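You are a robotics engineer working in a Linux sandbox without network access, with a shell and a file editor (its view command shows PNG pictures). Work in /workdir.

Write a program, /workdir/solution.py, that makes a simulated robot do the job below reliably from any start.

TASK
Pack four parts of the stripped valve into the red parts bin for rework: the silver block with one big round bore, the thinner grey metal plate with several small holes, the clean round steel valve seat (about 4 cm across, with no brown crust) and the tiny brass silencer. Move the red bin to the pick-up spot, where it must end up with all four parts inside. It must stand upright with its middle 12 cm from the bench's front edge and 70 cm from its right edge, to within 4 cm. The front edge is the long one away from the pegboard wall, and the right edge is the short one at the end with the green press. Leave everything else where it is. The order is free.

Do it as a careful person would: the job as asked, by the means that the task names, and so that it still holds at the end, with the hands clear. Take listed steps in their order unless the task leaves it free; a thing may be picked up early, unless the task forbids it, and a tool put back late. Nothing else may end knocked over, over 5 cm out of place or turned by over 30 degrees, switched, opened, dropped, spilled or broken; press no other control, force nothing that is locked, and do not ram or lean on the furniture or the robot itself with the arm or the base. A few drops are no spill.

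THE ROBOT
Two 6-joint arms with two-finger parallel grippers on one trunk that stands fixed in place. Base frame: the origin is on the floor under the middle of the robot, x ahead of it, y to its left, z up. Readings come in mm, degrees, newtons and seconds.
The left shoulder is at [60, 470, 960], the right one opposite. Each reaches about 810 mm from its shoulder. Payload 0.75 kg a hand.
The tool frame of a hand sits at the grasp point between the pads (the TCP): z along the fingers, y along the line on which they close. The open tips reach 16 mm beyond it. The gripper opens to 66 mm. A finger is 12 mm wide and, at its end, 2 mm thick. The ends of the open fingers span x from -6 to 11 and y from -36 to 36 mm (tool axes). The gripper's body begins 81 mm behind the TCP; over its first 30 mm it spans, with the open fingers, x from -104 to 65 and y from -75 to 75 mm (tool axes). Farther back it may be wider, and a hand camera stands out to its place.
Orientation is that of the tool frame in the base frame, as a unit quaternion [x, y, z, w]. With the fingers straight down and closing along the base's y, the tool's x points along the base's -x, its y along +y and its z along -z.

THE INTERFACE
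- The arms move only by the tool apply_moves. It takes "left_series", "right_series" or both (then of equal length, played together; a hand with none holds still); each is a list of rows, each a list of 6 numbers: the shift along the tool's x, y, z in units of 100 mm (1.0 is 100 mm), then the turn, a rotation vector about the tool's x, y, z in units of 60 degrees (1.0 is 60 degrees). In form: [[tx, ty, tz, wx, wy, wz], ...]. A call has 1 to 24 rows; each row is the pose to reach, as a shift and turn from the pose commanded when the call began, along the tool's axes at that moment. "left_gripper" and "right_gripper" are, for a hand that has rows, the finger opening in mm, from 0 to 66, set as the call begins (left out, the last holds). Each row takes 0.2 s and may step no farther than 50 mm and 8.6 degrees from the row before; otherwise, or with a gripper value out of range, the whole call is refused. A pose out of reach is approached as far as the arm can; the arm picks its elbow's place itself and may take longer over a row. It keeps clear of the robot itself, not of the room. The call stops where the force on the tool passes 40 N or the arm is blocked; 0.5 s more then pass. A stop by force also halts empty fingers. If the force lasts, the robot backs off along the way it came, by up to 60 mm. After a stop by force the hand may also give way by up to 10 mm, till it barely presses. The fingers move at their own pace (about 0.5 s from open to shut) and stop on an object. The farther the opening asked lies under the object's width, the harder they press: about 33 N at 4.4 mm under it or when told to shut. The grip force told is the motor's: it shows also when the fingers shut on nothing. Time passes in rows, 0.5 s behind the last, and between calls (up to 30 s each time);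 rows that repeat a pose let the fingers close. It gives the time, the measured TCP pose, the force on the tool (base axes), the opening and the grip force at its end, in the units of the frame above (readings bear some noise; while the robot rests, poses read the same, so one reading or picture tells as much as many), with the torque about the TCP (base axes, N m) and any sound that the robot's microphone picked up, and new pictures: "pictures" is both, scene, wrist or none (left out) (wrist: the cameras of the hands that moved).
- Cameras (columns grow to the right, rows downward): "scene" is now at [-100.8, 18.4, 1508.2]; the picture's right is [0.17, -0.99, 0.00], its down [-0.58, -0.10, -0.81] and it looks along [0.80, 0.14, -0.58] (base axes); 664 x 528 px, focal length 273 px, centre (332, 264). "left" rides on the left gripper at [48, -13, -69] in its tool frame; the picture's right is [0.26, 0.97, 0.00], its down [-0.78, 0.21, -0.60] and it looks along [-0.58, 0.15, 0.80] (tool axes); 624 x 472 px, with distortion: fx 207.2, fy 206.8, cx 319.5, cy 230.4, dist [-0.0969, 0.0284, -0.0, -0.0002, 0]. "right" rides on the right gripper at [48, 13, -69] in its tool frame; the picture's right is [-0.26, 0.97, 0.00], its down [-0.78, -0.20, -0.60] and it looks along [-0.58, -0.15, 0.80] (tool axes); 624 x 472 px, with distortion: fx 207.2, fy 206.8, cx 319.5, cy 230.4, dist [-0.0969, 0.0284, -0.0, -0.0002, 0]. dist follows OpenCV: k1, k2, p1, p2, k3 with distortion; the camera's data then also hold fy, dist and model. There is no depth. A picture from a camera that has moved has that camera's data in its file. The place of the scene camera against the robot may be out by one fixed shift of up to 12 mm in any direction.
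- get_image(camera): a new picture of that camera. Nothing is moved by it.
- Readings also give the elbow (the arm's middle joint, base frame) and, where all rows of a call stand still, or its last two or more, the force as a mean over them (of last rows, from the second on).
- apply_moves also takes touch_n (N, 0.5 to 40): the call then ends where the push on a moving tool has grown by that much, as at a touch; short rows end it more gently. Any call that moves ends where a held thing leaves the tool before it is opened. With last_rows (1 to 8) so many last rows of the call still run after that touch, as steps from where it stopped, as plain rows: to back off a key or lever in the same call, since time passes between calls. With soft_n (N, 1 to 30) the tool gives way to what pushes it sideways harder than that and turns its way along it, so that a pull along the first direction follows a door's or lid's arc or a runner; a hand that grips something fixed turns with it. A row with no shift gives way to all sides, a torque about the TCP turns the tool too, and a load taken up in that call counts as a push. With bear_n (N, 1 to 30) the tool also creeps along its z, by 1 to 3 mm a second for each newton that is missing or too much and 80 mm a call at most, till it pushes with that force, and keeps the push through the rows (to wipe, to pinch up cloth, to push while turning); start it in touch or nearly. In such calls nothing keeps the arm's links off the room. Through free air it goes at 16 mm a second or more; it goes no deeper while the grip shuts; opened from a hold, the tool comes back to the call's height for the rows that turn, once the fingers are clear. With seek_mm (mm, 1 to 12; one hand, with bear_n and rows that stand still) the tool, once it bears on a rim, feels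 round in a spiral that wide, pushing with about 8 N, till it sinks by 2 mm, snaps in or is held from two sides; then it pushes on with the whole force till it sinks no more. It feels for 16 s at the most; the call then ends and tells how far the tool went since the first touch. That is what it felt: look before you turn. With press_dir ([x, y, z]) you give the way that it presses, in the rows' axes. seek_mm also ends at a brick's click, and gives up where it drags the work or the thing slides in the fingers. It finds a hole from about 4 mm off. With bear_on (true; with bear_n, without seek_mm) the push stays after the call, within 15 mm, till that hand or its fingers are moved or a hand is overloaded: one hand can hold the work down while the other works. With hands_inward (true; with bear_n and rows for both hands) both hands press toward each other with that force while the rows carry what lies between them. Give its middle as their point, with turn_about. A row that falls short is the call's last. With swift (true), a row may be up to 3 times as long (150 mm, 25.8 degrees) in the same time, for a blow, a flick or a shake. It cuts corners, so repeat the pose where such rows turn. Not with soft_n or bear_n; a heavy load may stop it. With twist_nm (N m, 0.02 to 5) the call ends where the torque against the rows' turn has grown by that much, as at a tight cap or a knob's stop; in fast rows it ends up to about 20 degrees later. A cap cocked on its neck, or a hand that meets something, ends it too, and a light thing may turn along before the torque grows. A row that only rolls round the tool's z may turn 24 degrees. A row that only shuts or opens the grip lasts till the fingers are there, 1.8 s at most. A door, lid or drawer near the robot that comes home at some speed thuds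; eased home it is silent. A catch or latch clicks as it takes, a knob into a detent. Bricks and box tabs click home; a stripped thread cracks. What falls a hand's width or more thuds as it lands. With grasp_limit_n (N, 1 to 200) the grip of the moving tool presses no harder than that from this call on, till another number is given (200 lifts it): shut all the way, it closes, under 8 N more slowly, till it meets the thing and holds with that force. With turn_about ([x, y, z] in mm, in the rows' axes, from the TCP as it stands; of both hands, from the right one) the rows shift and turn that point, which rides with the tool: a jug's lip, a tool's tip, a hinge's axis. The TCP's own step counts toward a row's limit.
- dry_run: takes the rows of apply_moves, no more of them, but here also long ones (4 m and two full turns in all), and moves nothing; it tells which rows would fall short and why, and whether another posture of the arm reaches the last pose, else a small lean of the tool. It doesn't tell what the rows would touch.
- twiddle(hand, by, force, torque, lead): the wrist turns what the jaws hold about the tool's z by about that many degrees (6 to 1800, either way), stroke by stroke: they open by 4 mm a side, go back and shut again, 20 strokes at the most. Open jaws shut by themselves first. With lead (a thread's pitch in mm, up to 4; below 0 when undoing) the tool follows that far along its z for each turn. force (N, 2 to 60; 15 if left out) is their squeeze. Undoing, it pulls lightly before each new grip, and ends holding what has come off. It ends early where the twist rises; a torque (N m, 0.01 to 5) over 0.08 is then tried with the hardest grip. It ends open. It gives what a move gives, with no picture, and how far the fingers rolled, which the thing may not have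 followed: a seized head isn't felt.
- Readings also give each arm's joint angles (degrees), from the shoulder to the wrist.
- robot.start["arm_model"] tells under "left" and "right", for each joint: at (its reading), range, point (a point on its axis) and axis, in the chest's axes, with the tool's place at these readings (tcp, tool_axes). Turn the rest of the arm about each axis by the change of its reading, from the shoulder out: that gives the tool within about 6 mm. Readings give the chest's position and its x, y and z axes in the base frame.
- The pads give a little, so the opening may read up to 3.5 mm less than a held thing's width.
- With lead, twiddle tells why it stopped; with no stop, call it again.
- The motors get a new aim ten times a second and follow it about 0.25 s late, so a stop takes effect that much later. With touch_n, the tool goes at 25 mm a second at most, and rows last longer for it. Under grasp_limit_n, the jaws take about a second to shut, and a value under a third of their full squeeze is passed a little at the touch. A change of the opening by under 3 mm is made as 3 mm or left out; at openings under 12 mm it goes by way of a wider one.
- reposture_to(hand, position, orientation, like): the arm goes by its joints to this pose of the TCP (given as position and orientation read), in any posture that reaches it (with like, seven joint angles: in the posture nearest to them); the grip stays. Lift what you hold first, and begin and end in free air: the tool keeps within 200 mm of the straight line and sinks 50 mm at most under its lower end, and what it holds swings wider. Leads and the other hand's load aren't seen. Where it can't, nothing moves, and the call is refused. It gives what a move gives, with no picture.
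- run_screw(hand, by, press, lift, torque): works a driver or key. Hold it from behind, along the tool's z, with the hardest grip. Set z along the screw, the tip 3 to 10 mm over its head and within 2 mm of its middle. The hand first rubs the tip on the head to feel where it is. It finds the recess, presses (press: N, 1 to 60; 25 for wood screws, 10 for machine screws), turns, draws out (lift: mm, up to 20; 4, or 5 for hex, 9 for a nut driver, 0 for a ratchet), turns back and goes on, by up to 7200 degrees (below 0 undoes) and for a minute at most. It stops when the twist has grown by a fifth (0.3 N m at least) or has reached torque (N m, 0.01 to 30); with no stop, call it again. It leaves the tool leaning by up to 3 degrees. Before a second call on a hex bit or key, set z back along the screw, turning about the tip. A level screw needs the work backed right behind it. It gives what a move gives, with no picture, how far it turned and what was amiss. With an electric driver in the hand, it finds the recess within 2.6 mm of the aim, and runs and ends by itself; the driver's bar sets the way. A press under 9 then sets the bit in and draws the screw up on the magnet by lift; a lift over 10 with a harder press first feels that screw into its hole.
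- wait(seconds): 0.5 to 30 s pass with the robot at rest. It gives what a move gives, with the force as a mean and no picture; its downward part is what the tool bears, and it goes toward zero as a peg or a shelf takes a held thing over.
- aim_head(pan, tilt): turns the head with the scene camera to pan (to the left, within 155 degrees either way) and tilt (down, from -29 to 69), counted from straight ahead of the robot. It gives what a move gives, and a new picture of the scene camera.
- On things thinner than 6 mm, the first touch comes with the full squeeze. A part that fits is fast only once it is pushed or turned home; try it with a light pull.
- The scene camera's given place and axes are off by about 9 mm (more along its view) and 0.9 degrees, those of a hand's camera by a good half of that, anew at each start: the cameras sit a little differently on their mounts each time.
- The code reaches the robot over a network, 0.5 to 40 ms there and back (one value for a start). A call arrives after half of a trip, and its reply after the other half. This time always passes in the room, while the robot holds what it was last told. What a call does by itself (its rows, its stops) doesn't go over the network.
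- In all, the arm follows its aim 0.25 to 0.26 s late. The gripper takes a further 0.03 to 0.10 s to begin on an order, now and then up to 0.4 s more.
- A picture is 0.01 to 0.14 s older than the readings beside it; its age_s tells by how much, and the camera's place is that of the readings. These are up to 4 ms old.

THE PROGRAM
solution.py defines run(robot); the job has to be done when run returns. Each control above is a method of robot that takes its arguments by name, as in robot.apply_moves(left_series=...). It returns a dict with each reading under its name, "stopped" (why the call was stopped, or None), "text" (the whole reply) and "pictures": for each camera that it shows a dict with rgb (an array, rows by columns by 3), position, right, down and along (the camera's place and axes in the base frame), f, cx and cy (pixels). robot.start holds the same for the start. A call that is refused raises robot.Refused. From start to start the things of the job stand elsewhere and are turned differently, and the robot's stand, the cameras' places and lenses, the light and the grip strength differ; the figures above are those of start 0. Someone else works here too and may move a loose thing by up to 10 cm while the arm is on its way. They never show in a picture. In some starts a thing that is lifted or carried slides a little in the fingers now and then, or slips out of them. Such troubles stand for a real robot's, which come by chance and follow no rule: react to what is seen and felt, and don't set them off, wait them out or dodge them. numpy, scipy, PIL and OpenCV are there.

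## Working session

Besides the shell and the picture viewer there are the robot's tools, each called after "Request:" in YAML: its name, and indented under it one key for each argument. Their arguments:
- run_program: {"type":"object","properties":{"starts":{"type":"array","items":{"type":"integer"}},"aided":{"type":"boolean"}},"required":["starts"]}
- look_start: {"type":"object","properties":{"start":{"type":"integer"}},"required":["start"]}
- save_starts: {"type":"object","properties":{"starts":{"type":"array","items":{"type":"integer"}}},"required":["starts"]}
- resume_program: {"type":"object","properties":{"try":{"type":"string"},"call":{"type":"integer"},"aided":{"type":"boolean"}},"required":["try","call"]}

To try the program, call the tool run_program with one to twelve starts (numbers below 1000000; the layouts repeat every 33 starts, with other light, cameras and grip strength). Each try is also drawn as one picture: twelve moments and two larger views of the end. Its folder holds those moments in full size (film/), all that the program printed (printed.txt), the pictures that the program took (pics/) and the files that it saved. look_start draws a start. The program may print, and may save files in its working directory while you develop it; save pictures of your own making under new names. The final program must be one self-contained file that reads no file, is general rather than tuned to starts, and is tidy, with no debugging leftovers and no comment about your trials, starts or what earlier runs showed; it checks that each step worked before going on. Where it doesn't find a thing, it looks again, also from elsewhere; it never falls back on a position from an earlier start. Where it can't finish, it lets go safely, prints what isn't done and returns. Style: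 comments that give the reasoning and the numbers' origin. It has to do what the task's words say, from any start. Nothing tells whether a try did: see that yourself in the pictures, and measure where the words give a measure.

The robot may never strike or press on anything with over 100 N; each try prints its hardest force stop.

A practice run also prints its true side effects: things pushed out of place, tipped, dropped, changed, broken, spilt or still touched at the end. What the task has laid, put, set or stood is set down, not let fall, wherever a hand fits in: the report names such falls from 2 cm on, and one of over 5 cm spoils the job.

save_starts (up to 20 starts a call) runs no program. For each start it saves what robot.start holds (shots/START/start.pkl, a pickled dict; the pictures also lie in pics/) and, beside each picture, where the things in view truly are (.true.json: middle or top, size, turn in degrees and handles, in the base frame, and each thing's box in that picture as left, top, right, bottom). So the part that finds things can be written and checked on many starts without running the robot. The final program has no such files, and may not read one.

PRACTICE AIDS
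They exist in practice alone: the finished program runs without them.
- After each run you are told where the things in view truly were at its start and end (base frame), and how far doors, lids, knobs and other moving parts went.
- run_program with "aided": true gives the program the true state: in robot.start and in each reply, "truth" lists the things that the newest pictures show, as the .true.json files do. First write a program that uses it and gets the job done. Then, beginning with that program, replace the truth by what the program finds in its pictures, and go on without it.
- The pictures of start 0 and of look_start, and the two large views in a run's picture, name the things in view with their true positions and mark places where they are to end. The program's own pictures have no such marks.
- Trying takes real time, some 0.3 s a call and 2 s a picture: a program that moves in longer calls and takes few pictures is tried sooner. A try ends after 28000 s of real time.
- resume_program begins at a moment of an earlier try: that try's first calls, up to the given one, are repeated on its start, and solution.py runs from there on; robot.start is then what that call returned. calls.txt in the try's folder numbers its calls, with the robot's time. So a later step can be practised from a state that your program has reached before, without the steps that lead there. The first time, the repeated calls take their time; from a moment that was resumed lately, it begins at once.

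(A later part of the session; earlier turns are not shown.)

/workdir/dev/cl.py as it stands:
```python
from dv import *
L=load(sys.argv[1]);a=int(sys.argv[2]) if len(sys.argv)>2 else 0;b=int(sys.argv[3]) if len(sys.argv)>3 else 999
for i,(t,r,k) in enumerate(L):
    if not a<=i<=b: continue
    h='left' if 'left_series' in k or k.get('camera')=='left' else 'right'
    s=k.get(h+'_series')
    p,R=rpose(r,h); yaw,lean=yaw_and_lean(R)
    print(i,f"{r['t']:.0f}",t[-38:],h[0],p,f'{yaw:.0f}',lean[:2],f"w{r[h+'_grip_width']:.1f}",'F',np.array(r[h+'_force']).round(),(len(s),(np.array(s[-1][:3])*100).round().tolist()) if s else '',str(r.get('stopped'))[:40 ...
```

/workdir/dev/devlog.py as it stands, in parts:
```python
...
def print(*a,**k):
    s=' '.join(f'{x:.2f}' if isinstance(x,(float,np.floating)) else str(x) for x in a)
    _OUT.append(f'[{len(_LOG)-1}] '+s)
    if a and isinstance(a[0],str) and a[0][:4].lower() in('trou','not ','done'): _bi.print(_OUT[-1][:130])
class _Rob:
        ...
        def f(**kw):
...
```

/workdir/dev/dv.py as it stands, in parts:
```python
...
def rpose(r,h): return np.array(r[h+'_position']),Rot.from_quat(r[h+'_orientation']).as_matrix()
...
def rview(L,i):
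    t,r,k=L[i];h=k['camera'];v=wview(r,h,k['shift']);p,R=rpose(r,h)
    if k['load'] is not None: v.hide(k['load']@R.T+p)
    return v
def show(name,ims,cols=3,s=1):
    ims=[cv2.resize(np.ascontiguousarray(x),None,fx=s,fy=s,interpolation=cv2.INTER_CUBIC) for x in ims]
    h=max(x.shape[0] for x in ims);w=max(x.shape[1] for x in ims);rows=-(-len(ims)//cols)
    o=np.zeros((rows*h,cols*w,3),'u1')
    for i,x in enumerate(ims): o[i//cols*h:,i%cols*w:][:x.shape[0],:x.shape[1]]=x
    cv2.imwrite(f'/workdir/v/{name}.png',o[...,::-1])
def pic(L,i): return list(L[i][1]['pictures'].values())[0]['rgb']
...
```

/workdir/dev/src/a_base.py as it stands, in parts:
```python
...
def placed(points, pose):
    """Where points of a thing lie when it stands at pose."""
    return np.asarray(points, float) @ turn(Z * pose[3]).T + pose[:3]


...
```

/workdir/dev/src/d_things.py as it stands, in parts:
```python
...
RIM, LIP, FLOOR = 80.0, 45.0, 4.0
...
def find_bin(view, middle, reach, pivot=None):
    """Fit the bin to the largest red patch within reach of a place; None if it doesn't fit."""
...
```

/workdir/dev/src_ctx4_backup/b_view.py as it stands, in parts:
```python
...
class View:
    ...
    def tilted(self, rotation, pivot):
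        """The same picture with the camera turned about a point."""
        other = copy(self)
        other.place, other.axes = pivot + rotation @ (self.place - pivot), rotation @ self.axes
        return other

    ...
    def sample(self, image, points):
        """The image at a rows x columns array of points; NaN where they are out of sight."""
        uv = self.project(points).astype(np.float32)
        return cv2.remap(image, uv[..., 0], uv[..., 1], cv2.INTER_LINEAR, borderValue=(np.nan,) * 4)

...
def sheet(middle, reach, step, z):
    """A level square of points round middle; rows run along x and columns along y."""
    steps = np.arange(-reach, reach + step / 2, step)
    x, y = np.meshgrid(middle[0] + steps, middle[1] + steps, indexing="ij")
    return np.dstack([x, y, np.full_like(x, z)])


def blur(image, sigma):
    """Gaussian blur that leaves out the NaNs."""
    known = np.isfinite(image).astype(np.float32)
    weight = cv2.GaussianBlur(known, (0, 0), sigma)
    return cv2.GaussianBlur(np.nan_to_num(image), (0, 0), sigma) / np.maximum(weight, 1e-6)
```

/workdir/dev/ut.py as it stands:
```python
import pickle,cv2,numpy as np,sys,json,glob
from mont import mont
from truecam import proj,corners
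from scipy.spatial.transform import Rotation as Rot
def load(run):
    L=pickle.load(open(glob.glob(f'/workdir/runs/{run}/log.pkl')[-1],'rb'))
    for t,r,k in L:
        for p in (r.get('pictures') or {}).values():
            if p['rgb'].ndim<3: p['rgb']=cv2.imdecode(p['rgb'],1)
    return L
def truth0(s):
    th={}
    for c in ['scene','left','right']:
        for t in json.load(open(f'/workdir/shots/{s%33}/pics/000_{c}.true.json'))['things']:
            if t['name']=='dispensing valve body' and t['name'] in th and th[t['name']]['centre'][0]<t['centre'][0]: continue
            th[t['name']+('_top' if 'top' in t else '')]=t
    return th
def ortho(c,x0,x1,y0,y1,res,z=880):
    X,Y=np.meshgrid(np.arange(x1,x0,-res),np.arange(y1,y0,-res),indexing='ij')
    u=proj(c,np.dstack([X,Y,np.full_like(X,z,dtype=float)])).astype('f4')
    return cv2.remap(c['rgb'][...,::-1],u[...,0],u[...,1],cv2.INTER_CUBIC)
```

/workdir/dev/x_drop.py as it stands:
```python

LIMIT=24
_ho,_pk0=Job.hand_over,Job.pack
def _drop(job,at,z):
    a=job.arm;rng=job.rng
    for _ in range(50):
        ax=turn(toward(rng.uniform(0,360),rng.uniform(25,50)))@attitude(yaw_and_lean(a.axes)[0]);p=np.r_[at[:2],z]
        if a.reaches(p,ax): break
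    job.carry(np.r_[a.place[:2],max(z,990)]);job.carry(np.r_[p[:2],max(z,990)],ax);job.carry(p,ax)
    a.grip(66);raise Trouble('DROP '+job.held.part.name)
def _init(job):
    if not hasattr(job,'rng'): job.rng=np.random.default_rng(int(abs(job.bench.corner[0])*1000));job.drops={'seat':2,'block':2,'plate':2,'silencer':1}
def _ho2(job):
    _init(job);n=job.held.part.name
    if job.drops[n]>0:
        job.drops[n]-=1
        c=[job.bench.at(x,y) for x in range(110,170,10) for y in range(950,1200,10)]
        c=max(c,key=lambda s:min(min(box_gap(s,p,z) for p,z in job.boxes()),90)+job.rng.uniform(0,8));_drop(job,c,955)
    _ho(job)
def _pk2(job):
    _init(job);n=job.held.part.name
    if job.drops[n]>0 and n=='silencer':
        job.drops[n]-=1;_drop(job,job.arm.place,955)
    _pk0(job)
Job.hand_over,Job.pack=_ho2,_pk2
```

Request:
run_program:
  starts: [34,37,42,55]
  aided: true

```text
start 34: the program ran to its end; ended at 1655 s after 1306 calls; force stops 0; side effects: gland nut was changed; picture: runs/020_start34/film.png
truly, at the start (base frame, mm): valve seat middle [467.0, 209.0, 899.0], turned 124.0 degrees; rework bin top [377.0, -85.0, 884.0], turned 111.0 degrees; cylinder block middle [382.0, 53.0, 894.0], turned 39.0 degrees; manifold plate middle [408.0, 156.0, 888.0], turned 174.0 degrees; rework bin middle [377.0, -85.0, 920.0], turned 111.0 degrees; workbench top top [580.0, 50.0, 880.0], turned -90.0 degrees; dust cap middle [555.0, -255.0, 948.0], turned -86.0 degrees; dispensing valve body middle [554.0, -255.0, 916.0], turned -86.0 degrees; gland nut middle [603.0, 164.0, 891.0], turned to 0.0 degrees (shut 0.0, open 360.0); coil connector middle [609.0, 187.0, 891.0], turned -88.0 degrees
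truly, at the end (base frame, mm): rework bin top [371.0, -297.0, 884.0], turned 115.0 degrees; cylinder block middle [371.0, -316.0, 898.0], turned 27.0 degrees; manifold plate middle [407.0, -277.0, 892.0], turned -154.0 degrees; rework bin middle [371.0, -297.0, 920.0], turned 115.0 degrees; workbench top top [580.0, 50.0, 880.0], turned -90.0 degrees; test record slip middle [325.0, -816.0, 881.0], its own corners [[275.0, -782.0, 880.0], [275.0, -850.0, 880.0], [375.0, -850.0, 880.0], [375.0, -782.0, 880.0]], 100% lying open; blue rag middle [379.0, -643.0, 881.0], its own corners [[241.0, -526.0, 881.0], [257.0, -764.0, 881.0], [500.0, -752.0, 881.0], [485.0, -514.0, 882.0]], 100% lying open; test record slip middle [329.0, -888.0, 881.0], its own corners [[279.0, -854.0, 880.0], [279.0, -922.0, 880.0], [379.0, -922.0, 880.0], [379.0, -854.0, 880.0]], 100% lying open; ink pad middle [435.0, -845.0, 886.0], turned -88.0 degrees; test record slip middle [325.0, -960.0, 881.0], its own corners [[275.0, -926.0, 880.0], [275.0, -994.0, 881.0], [375.0, -994.0, 880.0], [375.0, -926.0, 880.0]], 100% lying open; parts scale tare button middle [529.0, 655.0, 899.0], slid to -0.0 (shut 0.0, open 2.0); rubber stamp middle [440.0, -945.0, 918.0], turned -90.0 degrees; stem guide block middle [545.0, -780.0, 895.0], turned -82.0 degrees; cross screwdriver middle [555.0, -620.0, 895.0], turned 86.0 degrees; solenoid coil middle [540.0, 525.0, 895.0], turned -80.0 degrees
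truly, parts that move: gland nut turns from 0 (shut) to 360 (open) degrees: 0 at the start, 0 to 18.4 on the way, 16.8 at the end; vice jaw slides from 0 (shut) to 80 (open) mm: 0 at the start, 0 to 0 on the way, 0 at the end; parts scale tare button slides from 0 (shut) to 2 (open) mm: -0 at the start, -0 to -0 on the way, -0 at the end; bronze bush slides from 0 (shut) to 10 (open) mm: 0 at the start, 0 to 0 on the way, 0 at the end; coil tester switch turns from -25 (shut) to 25 (open) degrees: -25 at the start, -25 to -25 on the way, -25 at the end; measure button slides from 0 (shut) to 3 (open) mm: -0 at the start, -0 to -0 on the way, -0 at the end; clamp pad slides from 0 (shut) to 3 (open) mm: -0 at the start, -0 to -0 on the way, -0 at the end; tester power switch turns from -25 (shut) to 25 (open) degrees: -25 at the start, -25 to -25 on the way, -25 at the end
[91] Trouble: DROP silencer
[257] Trouble: DROP plate
[285] Trouble: DROP plate
[407] Trouble: DROP block
[440] Trouble: DROP block
[567] Trouble: DROP seat
[607] Trouble: DROP seat
[766] Trouble: the seat is not where it was
[858] Trouble: the seat is no longer under the hand
[868] Trouble: the seat is not where it was
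[974] Trouble: the fingers met something beside the seat
[989] Trouble: the seat is no longer under the hand
[999] Trouble: the seat is not where it was
[1091] Trouble: the seat is no longer under the hand
[1126] Trouble: the fingers did not shut on the seat as they should
[1136] Trouble: the seat is not where it was
[1226] Trouble: the seat is no longer under the hand
[1236] Trouble: the seat is not where it was
[1299] Trouble: the seat is not where it was
[1306] Not done: the seat is not in the bin.

start 37: the program ran to its end; ended at 927 s after 721 calls; force stops 0; side effects: seat is still touched; picture: runs/020_start37/film.png
truly, at the start (base frame, mm): valve seat middle [415.0, 159.0, 899.0], turned 110.0 degrees; rework bin top [291.0, -41.0, 884.0], turned -18.0 degrees; brass silencer middle [396.0, -168.0, 886.0], turned -88.0 degrees; cylinder block middle [274.0, 257.0, 894.0], turned 46.0 degrees; manifold plate middle [436.0, 305.0, 888.0], turned 43.0 degrees; rework bin middle [291.0, -41.0, 920.0], turned -18.0 degrees; workbench top top [530.0, 150.0, 880.0], turned -90.0 degrees; blue rag middle [329.0, -543.0, 881.0], its own corners [[191.0, -426.0, 881.0], [207.0, -664.0, 881.0], [450.0, -652.0, 881.0], [435.0, -414.0, 882.0]], 100% lying open; cross screwdriver middle [505.0, -520.0, 895.0], turned 86.0 degrees; hex key middle [495.0, -320.0, 881.0], turned -85.0 degrees; test record slip middle [275.0, -716.0, 881.0], its own corners [[225.0, -682.0, 880.0], [225.0, -750.0, 880.0], [325.0, -750.0, 880.0], [325.0, -682.0, 880.0]], 100% lying open; bronze bush middle [495.0, -680.0, 912.0], slid to 0.0 (shut 0.0, open 10.0); gland nut middle [553.0, 264.0, 891.0], turned to 0.0 degrees (shut 0.0, open 360.0); stem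 guide block middle [495.0, -680.0, 895.0], turned -82.0 degrees; coil connector middle [559.0, 287.0, 891.0], turned -88.0 degrees; ink pad middle [385.0, -745.0, 886.0], turned -88.0 degrees
truly, at the end (base frame, mm): valve seat middle [103.0, 103.0, 851.0], turned 58.0 degrees; rework bin top [315.0, -198.0, 884.0], turned -16.0 degrees; cylinder block middle [297.0, -187.0, 903.0], turned 2.0 degrees; manifold plate middle [303.0, -236.0, 892.0], turned -106.0 degrees; rework bin middle [315.0, -198.0, 920.0], turned -16.0 degrees; workbench top top [530.0, 150.0, 880.0], turned -90.0 degrees; test record slip middle [275.0, -716.0, 881.0], its own corners [[225.0, -682.0, 880.0], [225.0, -750.0, 880.0], [325.0, -750.0, 880.0], [325.0, -682.0, 880.0]], 100% lying open; test record slip middle [279.0, -788.0, 881.0], its own corners [[229.0, -754.0, 880.0], [229.0, -822.0, 880.0], [329.0, -822.0, 880.0], [329.0, -754.0, 880.0]], 100% lying open; ink pad middle [385.0, -745.0, 886.0], turned -88.0 degrees; blue rag middle [329.0, -543.0, 881.0], its own corners [[191.0, -426.0, 881.0], [207.0, -664.0, 881.0], [450.0, -652.0, 881.0], [435.0, -414.0, 882.0]], 100% lying open; test record slip middle [275.0, -860.0, 881.0], its own corners [[225.0, -826.0, 880.0], [225.0, -894.0, 881.0], [325.0, -894.0, 880.0], [325.0, -826.0, 880.0]], 100% lying open; rubber stamp middle [390.0, -845.0, 918.0], turned -90.0 degrees; stem guide block middle [495.0, -680.0, 895.0], turned -82.0 degrees; parts scale tare button middle [479.0, 755.0, 899.0], slid to -0.0 (shut 0.0, open 2.0); vice jaw middle [210.0, 1010.0, 950.0], slid to 0.0 (shut 0.0, open 80.0); stem guide block middle [490.0, -765.0, 895.0], turned -96.0 degrees
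truly, parts that move: bronze bush slides from 0 (shut) to 10 (open) mm: 0 at the start, 0 to 0 on the way, 0 at the end; gland nut turns from 0 (shut) to 360 (open) degrees: 0 at the start, 0 to 0 on the way, 0 at the end; parts scale tare button slides from 0 (shut) to 2 (open) mm: -0 at the start, -0 to -0 on the way, -0 at the end; vice jaw slides from 0 (shut) to 80 (open) mm: 0 at the start, 0 to 0 on the way, 0 at the end; clamp pad slides from 0 (shut) to 3 (open) mm: -0 at the start, -0 to -0 on the way, -0 at the end; coil tester switch turns from -25 (shut) to 25 (open) degrees: -25 at the start, -25 to -25 on the way, -25 at the end; vice screw bar turns from 0 (shut) to 200 (open) degrees: 0 at the start, 0 to 0 on the way, 0 at the end; clamp bar turns from -3 (shut) to 90 (open) degrees: 82 at the start, 82 to 82 on the way, 82 at the end
[50] Trouble: DROP silencer
[225] Trouble: DROP plate
[252] Trouble: DROP plate
[367] Trouble: DROP block
[393] Trouble: stopped in row 4 (left hand): the held thing left the tool; the commanded pose is now the measured one
[404] Trouble: the block is not where it was
[537] Trouble: DROP seat
[574] Trouble: DROP seat
[721] Not done: the seat is not in the bin.

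start 42: the program ran to its end; ended at 1139 s after 936 calls; force stops 0; side effects: none; picture: runs/020_start42/film.png
truly, at the start (base frame, mm): valve seat middle [491.0, 166.0, 899.0], turned 16.0 degrees; rework bin top [379.0, 0.0, 884.0], turned -82.0 degrees; cylinder block middle [341.0, 114.0, 894.0], turned -97.0 degrees; manifold plate middle [401.0, 227.0, 888.0], turned -145.0 degrees; rework bin middle [379.0, 0.0, 920.0], turned -82.0 degrees; workbench top top [580.0, 100.0, 880.0], turned -90.0 degrees; dust cap middle [555.0, -205.0, 948.0], turned -86.0 degrees; dispensing valve body middle [554.0, -205.0, 916.0], turned -86.0 degrees; gland nut middle [603.0, 214.0, 891.0], turned to 0.0 degrees (shut 0.0, open 360.0); coil connector middle [609.0, 237.0, 891.0], turned -88.0 degrees; dust cap middle [650.0, -210.0, 948.0], turned -97.0 degrees
truly, at the end (base frame, mm): valve seat middle [427.0, -252.0, 903.0], turned -53.0 degrees; rework bin top [375.0, -250.0, 884.0], turned -88.0 degrees; cylinder block middle [392.0, -232.0, 903.0], turned 45.0 degrees; manifold plate middle [335.0, -255.0, 892.0], turned -179.0 degrees; rework bin middle [375.0, -250.0, 920.0], turned -88.0 degrees; workbench top top [580.0, 100.0, 880.0], turned -90.0 degrees; test record slip middle [325.0, -766.0, 881.0], its own corners [[275.0, -732.0, 880.0], [275.0, -800.0, 880.0], [375.0, -800.0, 880.0], [375.0, -732.0, 880.0]], 100% lying open; test record slip middle [329.0, -838.0, 881.0], its own corners [[279.0, -804.0, 880.0], [279.0, -872.0, 880.0], [379.0, -872.0, 880.0], [379.0, -804.0, 880.0]], 100% lying open; blue rag middle [379.0, -593.0, 881.0], its own corners [[241.0, -476.0, 881.0], [257.0, -714.0, 881.0], [500.0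, -702.0, 881.0], [485.0, -464.0, 882.0]], 100% lying open; ink pad middle [435.0, -795.0, 886.0], turned -88.0 degrees; test record slip middle [325.0, -910.0, 881.0], its own corners [[275.0, -876.0, 880.0], [275.0, -944.0, 881.0], [375.0, -944.0, 880.0], [375.0, -876.0, 880.0]], 100% lying open; rubber stamp middle [440.0, -895.0, 918.0], turned -90.0 degrees; solenoid coil middle [540.0, 575.0, 895.0], turned -80.0 degrees; stem guide block middle [545.0, -730.0, 895.0], turned -82.0 degrees; stem guide block middle [540.0, -815.0, 895.0], turned -96.0 degrees; cross screwdriver middle [555.0, -570.0, 895.0], turned 86.0 degrees
truly, parts that move: gland nut turns from 0 (shut) to 360 (open) degrees: 0 at the start, 0 to 0 on the way, 0 at the end; vice jaw slides from 0 (shut) to 80 (open) mm: 0 at the start, 0 to 0 on the way, 0 at the end; parts scale tare button slides from 0 (shut) to 2 (open) mm: -0 at the start, -0 to -0 on the way, -0 at the end; bronze bush slides from 0 (shut) to 10 (open) mm: 0 at the start, 0 to 0 on the way, 0 at the end; coil tester switch turns from -25 (shut) to 25 (open) degrees: -25 at the start, -25 to -25 on the way, -25 at the end; vice screw bar turns from 0 (shut) to 200 (open) degrees: 0 at the start, 0 to 0 on the way, 0 at the end; tester power switch turns from -25 (shut) to 25 (open) degrees: -25 at the start, -25 to -25 on the way, -25 at the end; clamp pad slides from 0 (shut) to 3 (open) mm: -0 at the start, -0 to -0 on the way, -0 at the end
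[93] Trouble: DROP silencer
[242] Trouble: DROP plate
[256] Trouble: the plate is no longer under the hand
[266] Trouble: the plate is not where it was
[287] Trouble: the plate is no longer under the hand
[314] Trouble: DROP block
[345] Trouble: DROP block
[479] Trouble: DROP seat
[518] Trouble: DROP seat
[626] Trouble: the plate is not where it was
[693] Trouble: the plate is no longer under the hand
[702] Trouble: the plate is no longer under the hand
[712] Trouble: the plate is not where it was
[728] Trouble: the plate is not where it was
[758] Trouble: the plate is not where it was
[802] Trouble: DROP plate
[936] Done: the bin is at the pick-up spot with all four parts.

start 55: the program ran to its end; ended at 776 s after 638 calls; force stops 0; side effects: none; picture: runs/020_start55/film.png
truly, at the start (base frame, mm): valve seat middle [493.0, 76.0, 899.0], turned 106.0 degrees; rework bin top [409.0, -106.0, 884.0], turned -82.0 degrees; cylinder block middle [300.0, 122.0, 894.0], turned 26.0 degrees; manifold plate middle [427.0, 212.0, 888.0], turned 57.0 degrees; rework bin middle [409.0, -106.0, 920.0], turned -82.0 degrees; workbench top top [580.0, 50.0, 880.0], turned -90.0 degrees; vice jaw middle [260.0, 910.0, 950.0], slid to 0.0 (shut 0.0, open 80.0); parts scale tare button middle [529.0, 655.0, 899.0], slid to -0.0 (shut 0.0, open 2.0); vice screw bar middle [185.0, 910.0, 926.0], turned to 0.0 degrees (shut 0.0, open 200.0); dust cap middle [555.0, -255.0, 948.0], turned -86.0 degrees; solenoid coil middle [540.0, 525.0, 895.0], turned -80.0 degrees; dispensing valve body middle [554.0, -255.0, 916.0], turned -86.0 degrees; coil tester switch middle [528.0, 425.0, 892.0], turned to -25.0 degrees (shut -25.0, open 25.0); solenoid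 coil middle [595.0, 530.0, 895.0], turned -98.0 degrees; parts scale middle [615.0, 710.0, 889.0], turned -90.0 degrees
truly, at the end (base frame, mm): valve seat middle [406.0, -290.0, 903.0], turned -164.0 degrees; rework bin top [360.0, -293.0, 884.0], turned -82.0 degrees; cylinder block middle [364.0, -275.0, 898.0], turned -171.0 degrees; manifold plate middle [319.0, -298.0, 892.0], turned -172.0 degrees; rework bin middle [360.0, -293.0, 920.0], turned -82.0 degrees; workbench top top [580.0, 50.0, 880.0], turned -90.0 degrees; blue rag middle [379.0, -643.0, 881.0], its own corners [[241.0, -526.0, 881.0], [257.0, -764.0, 881.0], [500.0, -752.0, 881.0], [485.0, -514.0, 882.0]], 100% lying open; test record slip middle [325.0, -816.0, 881.0], its own corners [[275.0, -782.0, 880.0], [275.0, -850.0, 880.0], [375.0, -850.0, 880.0], [375.0, -782.0, 880.0]], 100% lying open; test record slip middle [329.0, -888.0, 881.0], its own corners [[279.0, -854.0, 880.0], [279.0, -922.0, 880.0], [379.0, -922.0, 880.0], [379.0, -854.0, 880.0]], 100% lying open; ink pad middle [435.0, -845.0, 886.0], turned -88.0 degrees; test record slip middle [325.0, -960.0, 881.0], its own corners [[275.0, -926.0, 880.0], [275.0, -994.0, 881.0], [375.0, -994.0, 880.0], [375.0, -926.0, 880.0]], 100% lying open; rubber stamp middle [440.0, -945.0, 918.0], turned -90.0 degrees; cross screwdriver middle [555.0, -620.0, 895.0], turned 86.0 degrees; stem guide block middle [545.0, -780.0, 895.0], turned -82.0 degrees; solenoid coil middle [540.0, 525.0, 895.0], turned -80.0 degrees
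truly, parts that move: vice jaw slides from 0 (shut) to 80 (open) mm: 0 at the start, 0 to 0 on the way, 0 at the end; parts scale tare button slides from 0 (shut) to 2 (open) mm: -0 at the start, -0 to -0 on the way, -0 at the end; vice screw bar turns from 0 (shut) to 200 (open) degrees: 0 at the start, 0 to 0 on the way, 0 at the end; coil tester switch turns from -25 (shut) to 25 (open) degrees: -25 at the start, -25 to -25 on the way, -25 at the end; gland nut turns from 0 (shut) to 360 (open) degrees: 0 at the start, 0 to 0 on the way, 0 at the end; bronze bush slides from 0 (shut) to 10 (open) mm: 0 at the start, 0 to 0 on the way, 0 at the end; measure button slides from 0 (shut) to 3 (open) mm: -0 at the start, -0 to -0 on the way, -0 at the end; gauge lifting lever turns from 0 (shut) to 48 (open) degrees: -0 at the start, -0 to -0 on the way, -0 at the end
[127] Trouble: DROP silencer
[209] Trouble: DROP plate
[238] Trouble: DROP plate
[358] Trouble: DROP block
[390] Trouble: DROP block
[474] Trouble: DROP seat
[499] Trouble: stopped in row 5 (left hand): the held thing left the tool; the commanded pose is now the measured one
[531] Trouble: DROP seat
[638] Done: the bin is at the pick-up spot with all four parts.
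```

```bash
cd /workdir/dev; sed -n '/DROP seat/,$p' ../runs/020_start34/out.txt | grep -v "off \|bench" | cut -c1-90 | head -40; echo; sed -n '/DROP plate/,$p' ../runs/020_start42/out.txt | grep "plate" | grep -v packed| cut -c1-90; python - <<'E'
from dv import *
for run,a,b in (('020_start34',560,770),('020_start37',530,600),('020_start42',240,300)):
    L=load(run)
    print([(i,L[i][0].split('/')[-3][:3]) for i,x in enumerate(L) if 'camera' in x[2] and a<i<b])
    if run!='020_start42':
        print([(i,t['centre']) for i,x in enumerate(L) if 'camera' in x[2] and a<i<b for t in x[1].get('truth',[]) if t['name']=='valve seat'][:14])
E
```

```text
[567] Trouble: DROP seat
[574] fetch seat (38, 38, 38) [473.  183.9 880.    0. ] 0.79
[578] sight seat [2.5 4.  0.  0. ] 0.90
[580] sight seat [1.5 4.5 0.  0. ] 0.89
[592] sight seat [-6.  6.  0.  0.] 0.74
[595] sight seat [ 7.5 -1.5  0.   0. ] 0.79
[601] sight seat [0. 0. 0. 0.] 0.82
[602] width 36.10
[607] Trouble: DROP seat
[614] fetch seat (36, 36, 39) [406.4  92.5 874.4   0. ] 1.00
[618] sight seat [-1.1  8.4  9.   0. ] 0.94
[620] sight seat [ 3.4  1.7 -5.   0. ] 0.94
[632] sight seat [-4.5  6.   1.7  0. ] 0.74
[637] sight seat [12. -6.  0.  0.] 0.89
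[641] sight seat [-4.5  3.9 -1.9  0. ] 0.80
[646] sight seat [ 1.5 -3.   1.9  0. ] 0.81
[647] width 35.50
[665] fetch seat (36, 36, 39) [323.7 -17.3 872.5   0. ] 0.93
[669] sight seat [ 1.5 -1.8  6.8  0. ] 0.98
[671] sight seat [ 2.4  0.6 -1.4  0. ] 0.99
[683] sight seat [3.  0.6 1.9 0. ] 0.85
[684] width 36.00
[691] slid [-0.7 -2.   1.2] -21.76 0.70
[691] pack [33. 12.  4. 90.] [-1.1 -1.5  0.9  0. ] 0.03 [-0.5 -2.6  0. ]
[711] short 4.41 [0.6 1.4 4.4]
[717] packed {'silencer': array([  27.9,    3.7,    4. , -111.7]), 'plate': array([  2. , 
[766] Trouble: the seat is not where it was
[850] fetch seat (38, 38, 38) [597.9 174.2 880.    0. ] 0.79
[855] sight seat [16. 10.  0.  0.] 0.74
[858] sight seat [-1.5  3.   0.   0. ] 0.60
[858] Trouble: the seat is no longer under the hand
[868] Trouble: the seat is not where it was
[952] fetch seat (38, 38, 38) [597.8 174.1 880.    0. ] 0.81
[957] sight seat [14.5 10.   0.   0. ] 0.68
[960] sight seat [1.5 3.  0.  0. ] 0.68
[974] Trouble: the fingers met something beside the seat
[985] fetch seat (38, 38, 38) [604.4 172.3 880.    0. ] 0.79
[989] sight seat [-0.5 -9.5  0.   0. ] 0.49
[989] Trouble: the seat is no longer under the hand
[999] Trouble: the seat is not where it was

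[242] Trouble: DROP plate
[247] fetch plate (17, 61, 38) [390.8 256.8 868.7  72.8] 0.79
[252] sight plate [-9.8  0.7  2.2  0.4] 0.68
[254] sight plate [ 9.2 -3.6  4.8 -0.2] 0.66
[256] sight plate [ -0.2  -0.5  -0.3 359.6] 0.60
[256] Trouble: the plate is no longer under the hand
[266] Trouble: the plate is not where it was
[278] fetch plate (17, 61, 38) [393.1 255.6 866.8  73.2] 0.85
[283] sight plate [-12.2   1.8   5.5  -0.6] 0.63
[285] sight plate [  9.2  -3.5   3.7 180.4] 0.69
[287] sight plate [ 0.1 -0.1 -0.3 -0.2] 0.56
[287] Trouble: the plate is no longer under the hand
[626] Trouble: the plate is not where it was
[676] fetch plate (17, 61, 38) [392.4 256.1 869.7  73. ] 0.81
[681] sight plate [-1.6 -0.5 -5.4 -0. ] 0.74
[684] sight plate [-0.7 -0.8  3.9 -0.6] 0.72
[693] sight plate [ 0.7 -1.9  5.2  0.6] 0.53
[693] Trouble: the plate is no longer under the hand
[697] fetch plate (17, 61, 38) [392.  256.9 871.   73.2] 0.81
[702] sight plate [ -0.6  -3.8   5.8 179.8] 0.60
[702] Trouble: the plate is no longer under the hand
[712] Trouble: the plate is not where it was
[728] Trouble: the plate is not where it was
[758] Trouble: the plate is not where it was
[772] fetch plate (17, 61, 38) [392.7 256.3 868.6 253.4] 0.79
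[778] sight plate [-7.5  1.7  4.8  0.8] 0.78
[780] sight plate [-0.7 -0.5  0.6 -1.2] 0.75
[790] sight plate [-1.8 -1.3 -3.4 -0.8] 0.71
[802] Trouble: DROP plate
[809] fetch plate (38, 61, 17) [417.3 184.4 878.1 579.8] 0.98
[814] sight plate [-4.2 -1.8  1.9 -1.2] 0.77
[816] sight plate [-0.8 -1.1 -0.5  0. ] 0.96
[825] sight plate [-1.3 -0.5  0.   0.4] 0.96
[843] fetch plate (38, 61, 17) [332.3 -36.  877.3 563.4] 1.00
[848] sight plate [-3.1  4.3 -1.3  0.2] 0.99
[851] sight plate [-0.1  1.1  0.7  0.4] 0.99
[859] sight plate [  -1.1    1.4   -0.2 -361.2] 0.92
[(561, 'tak'), (572, 'loc'), (574, 'loc'), (578, 'tak'), (580, 'tak'), (592, 'tak'), (595, 'tak'), (601, 'tak'), (612, 'sea'), (614, 'loc'), (618, 'tak'), (620, 'tak'), (632, 'tak'), (637, 'tak'), (641, 'tak'), (646, 'tak'), (665, 'loc'), (669, 'tak'), (671, 'tak'), (683, 'tak'), (691, 'pac'), (717, 'ins'), (722, 'sea'), (724, 'sea'), (726, 'sea'), (728, 'sea'), (730, 'sea'), (732, 'sea'), (734, 'sea'), (736, 'sea'), (740, 'sea'), (742, 'sea'), (744, 'sea'), (746, 'sea'), (748, 'sea'), (750, 'sea'), (752, 'ins'), (756, 'sea'), (758, 'sea'), (760, 'loc'), (762, 'loc'), (764, 'loc'), (766, 'loc'), (768, 'sea')]
[(561, [467.0, 209.0, 899.0]), (572, [476.0, 203.0, 898.0]), (574, [476.0, 203.0, 898.0]), (578, [476.0, 203.0, 898.0]), (580, [476.0, 203.0, 898.0]), (592, [476.0, 203.0, 898.0]), (595, [476.0, 203.0, 898.0]), (601, [476.0, 203.0, 898.0]), (612, [412.0, 114.0, 899.0]), (614, [412.0, 114.0, 899.0]), (618, [412.0, 114.0, 899.0]), (620, [412.0, 114.0, 899.0]), (632, [412.0, 114.0, 899.0]), (637, [412.0, 114.0, 899.0])]
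[(531, 'tak'), (542, 'loc'), (544, 'loc'), (548, 'tak'), (550, 'tak'), (562, 'tak'), (568, 'tak'), (579, 'sea'), (581, 'sea'), (583, 'sea'), (585, 'sea'), (587, 'sea'), (589, 'sea'), (591, 'sea'), (593, 'sea'), (597, 'sea'), (599, 'sea')]
[(531, [415.0, 159.0, 899.0]), (542, [266.0, 190.0, 898.0]), (544, [266.0, 190.0, 898.0]), (548, [266.0, 190.0, 898.0]), (550, [266.0, 190.0, 898.0]), (562, [266.0, 190.0, 898.0]), (568, [266.0, 190.0, 898.0]), (579, [104.0, 103.0, 851.0]), (581, [104.0, 103.0, 851.0]), (583, [104.0, 103.0, 851.0]), (585, [104.0, 103.0, 851.0]), (587, [104.0, 103.0, 851.0]), (589, [104.0, 103.0, 851.0]), (591, [104.0, 103.0, 851.0])]
[(247, 'loc'), (252, 'tak'), (254, 'tak'), (256, 'tak'), (260, 'loc'), (262, 'loc'), (264, 'loc'), (266, 'loc'), (268, 'sea'), (270, 'sea'), (272, 'sea'), (274, 'sea'), (276, 'sea'), (278, 'loc'), (283, 'tak'), (285, 'tak'), (287, 'tak'), (291, 'loc'), (296, 'tak'), (298, 'tak')]
```

```bash
cd /workdir/dev; grep "^\[717\]" ../runs/020_start34/out.txt; python - <<'E'
from dv import *
L=load('020_start34');M=load('020_start42');N=load('020_start37')
show('a',[pic(L,i)[:330,130:500] for i in (691,717,752,855)]+[pic(M,i)[:330,130:500] for i in (247,254,256,693)],4,1.25)
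print([ (t['centre']) for i in (717,752,len(L)-2) for t in L[i][1].get('truth',[]) if t['name']=='valve seat'])
E
python cl.py 020_start34 706 716; python cl.py 020_start37 569 577
```

```text
[717] packed {'silencer': array([  27.9,    3.7,    4. , -111.7]), 'plate': array([  2. , -38.8,   4. , 451.1]), 'block': array([-17.5,   9.7,   4. ,  91.5])}
[[342.0, -268.0, 906.0], [342.0, -268.0, 906.0], [342.0, -268.0, 906.0]]
706 820 fetch/_pk2/pack/creep r [ 346.9 -275.7  929.1] 112 [ 0.1 -0.1] w36.0 F [2. 2. 6.] (2, [4.0, -1.0, 5.0]) 
707 820 fetch/_pk2/pack/creep r [ 346.4 -274.9  924. ] 112 [-0.2 -0.3] w36.0 F [2. 1. 5.] (2, [-2.0, 1.0, 5.0]) 
708 821 fetch/_pk2/pack/creep r [ 346.8 -274.6  919.7] 112 [ 0.2 -0.4] w36.0 F [2. 4. 7.] (2, [1.0, -0.0, 5.0]) 
709 822 fetch/_pk2/pack/creep r [ 346.9 -273.9  917.5] 112 [ 0.3 -0.1] w36.0 F [ 0.  2. 15.] (2, [-0.0, 0.0, 5.0]) 
710 823 fetch/_pk2/pack/creep r [ 347.5 -272.6  916.8] 112 [ 0.6 -0.5] w36.0 F [-2. -2. 18.] (2, [-1.0, 0.0, 5.0]) 
711 824 fetch/_pk2/pack/creep r [ 346.7 -273.3  916.9] 112 [ 0.2 -0.3] w36.0 F [-8. -5.  4.] (1, [0.0, -0.0, -7.0]) 
712 825 fetch/_pk2/pack/let_go/grip r [ 344.8 -275.4  913. ] 112 [-0.4  0.8] w43.0 F [-7. -5. -0.] (3, [0.0, 0.0, 0.0]) 
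713 827 fetch/_pk2/pack/let_go/move r [ 348.5 -276.  1012.5] 112 [-0.3  0.5] w43.0 F [-1.  0. -9.] (9, [2.0, -1.0, -111.0]) 
714 828 k/inspect_bin/view_of/travel/rise/move r [ 348.2 -276.3 1029.7] 112 [-0.4  0.7] w43.0 F [-2. -0. -9.] (2, [0.0, 0.0, -18.0]) 
715 831 2/pack/inspect_bin/view_of/travel/move r [ 368.7 -299.1 1079.2] 29 [0.2 0.2] w43.0 F [-13.  -7.  -9.] (13, [29.0, -14.0, -39.0]) 
716 833 tch/_pk2/pack/inspect_bin/view_of/grip r [ 368.8 -299.1 1079.3] 29 [0.1 0.3] w66.0 F [-12.  -6.  -9.] (3, [0.0, 0.0, 0.0]) 
569 686 fetch/take/grip l [265.8 184.5 906.9] -60 [-10.3  -5.7] w38.2 F [ 2. -4.  7.] (3, [0.0, 0.0, 0.0]) 
570 688 fetch/take/carry/move l [266.8 184.1 929. ] -60 [-10.3  -5.6] w38.2 F [ -0.   0. -11.] (4, [-12.0, 1.0, -34.0]) 
571 689 fetch/_ho2/_drop/carry/move l [267.3 184.6 991.3] -60 [-10.3  -5.7] w38.2 F [  0.   0. -11.] (4, [-12.0, -0.0, -60.0]) 
572 691 fetch/_ho2/_drop/carry/move l [298.5 161.4 988.1] -60 [-39.1  22.7] w38.2 F [-12.   5.  -4.] (7, [-33.0, 16.0, 20.0]) 
573 692 fetch/_ho2/_drop/carry/move l [298.9 162.4 954.4] -60 [-39.2  22. ] w38.2 F [ 2. -2.  5.] (3, [17.0, 23.0, 26.0]) 
574 694 fetch/_ho2/_drop/grip l [299.  162.4 954.4] -60 [-39.2  22. ] w65.9 F [-2.  0. -1.] (3, [0.0, 0.0, 0.0]) 
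575 696 recover/grip l [299.  162.4 954.4] -60 [-39.2  22. ] w0.0 F [ 2. -1.  0.] (3, [0.0, 0.0, 0.0]) 
576 698 recover/rise/move l [ 299.   162.6 1032.5] -60 [-39.2  22. ] w0.0 F [-1. -0. -9.] (6, [-33.0, -56.0, -65.0]) 
577 700 search/view_of/travel/move l [ 238.1  111.4 1079.1] -63 [ 0.4 -0.4] w0.0 F [-6. 14. -9.] (8, [-18.0, -82.0, 28.0]) 
```

View /workdir/v/a.png

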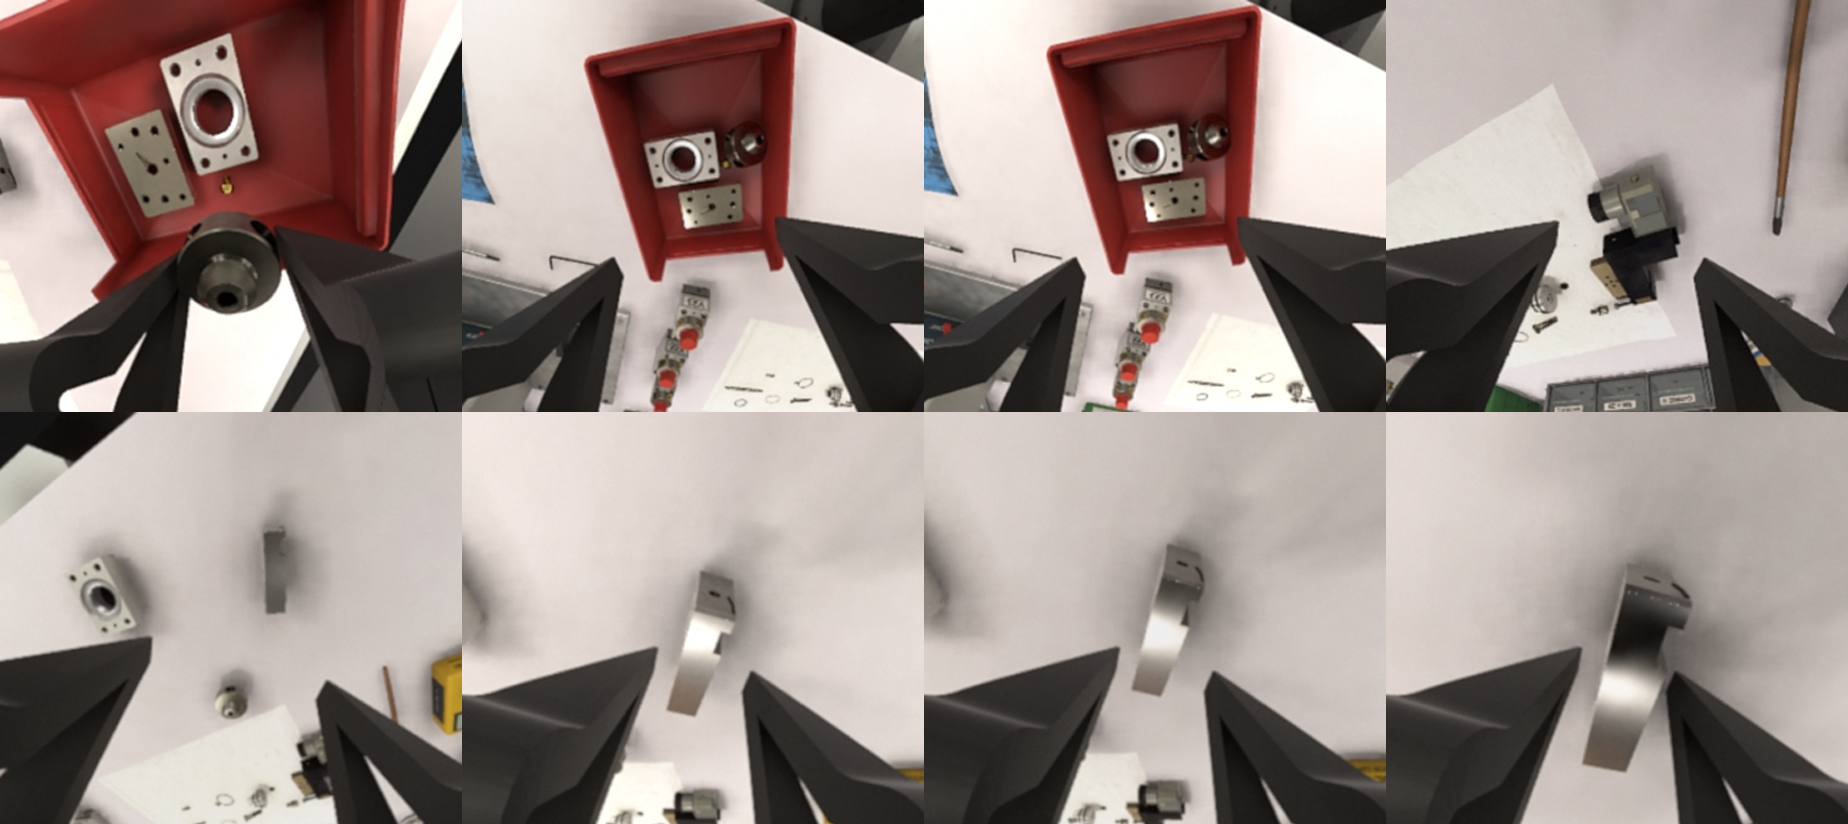

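```bash
cd /workdir/dev; cat > t_stray2.py <<'E'
from dv import *
def masks(run,i):
    L=load(run);v=rview(L,i);b=L[i][2]['bin'];p,R=rpose(L[i][1],L[i][2]['camera']);f=find_bin(v,b,120,p);v=v.tilted(f.tilt,p)
    fl=placed(sheet((0,0),74,1,FLOOR+20)[22:-22],f.pose)
    rgb=np.nan_to_num(v.sample(v.rgb,fl)).astype('u1');red=v.sample(v.red,fl);br=v.sample(v.log,fl)[...,0]
    rough=np.sqrt(blur((br-blur(br,2.5))**2,2.5))
    g=lambda m:np.dstack([np.nan_to_num(m)*255]*3).clip(0,255).astype('u1')
    return [rgb,g(red<0.8),g(rough/0.2),g(ndimage.binary_opening((red<0.8)|(rough>0.08),np.ones((7,7))))]
ims=[]
for run in ['020_start34','017_start16','019_start28','018_start23','019_start29']:
    L=load(run);ii=[i for i,x in enumerate(L) if x[0].endswith('inspect_bin/view_of/look')]
    ims+=masks(run,717 if run=='020_start34' else ii[-1])+masks(run,ii[1])
show('a',ims,8,1.6)
E
python t_stray2.py
```

```text
(no output)
```

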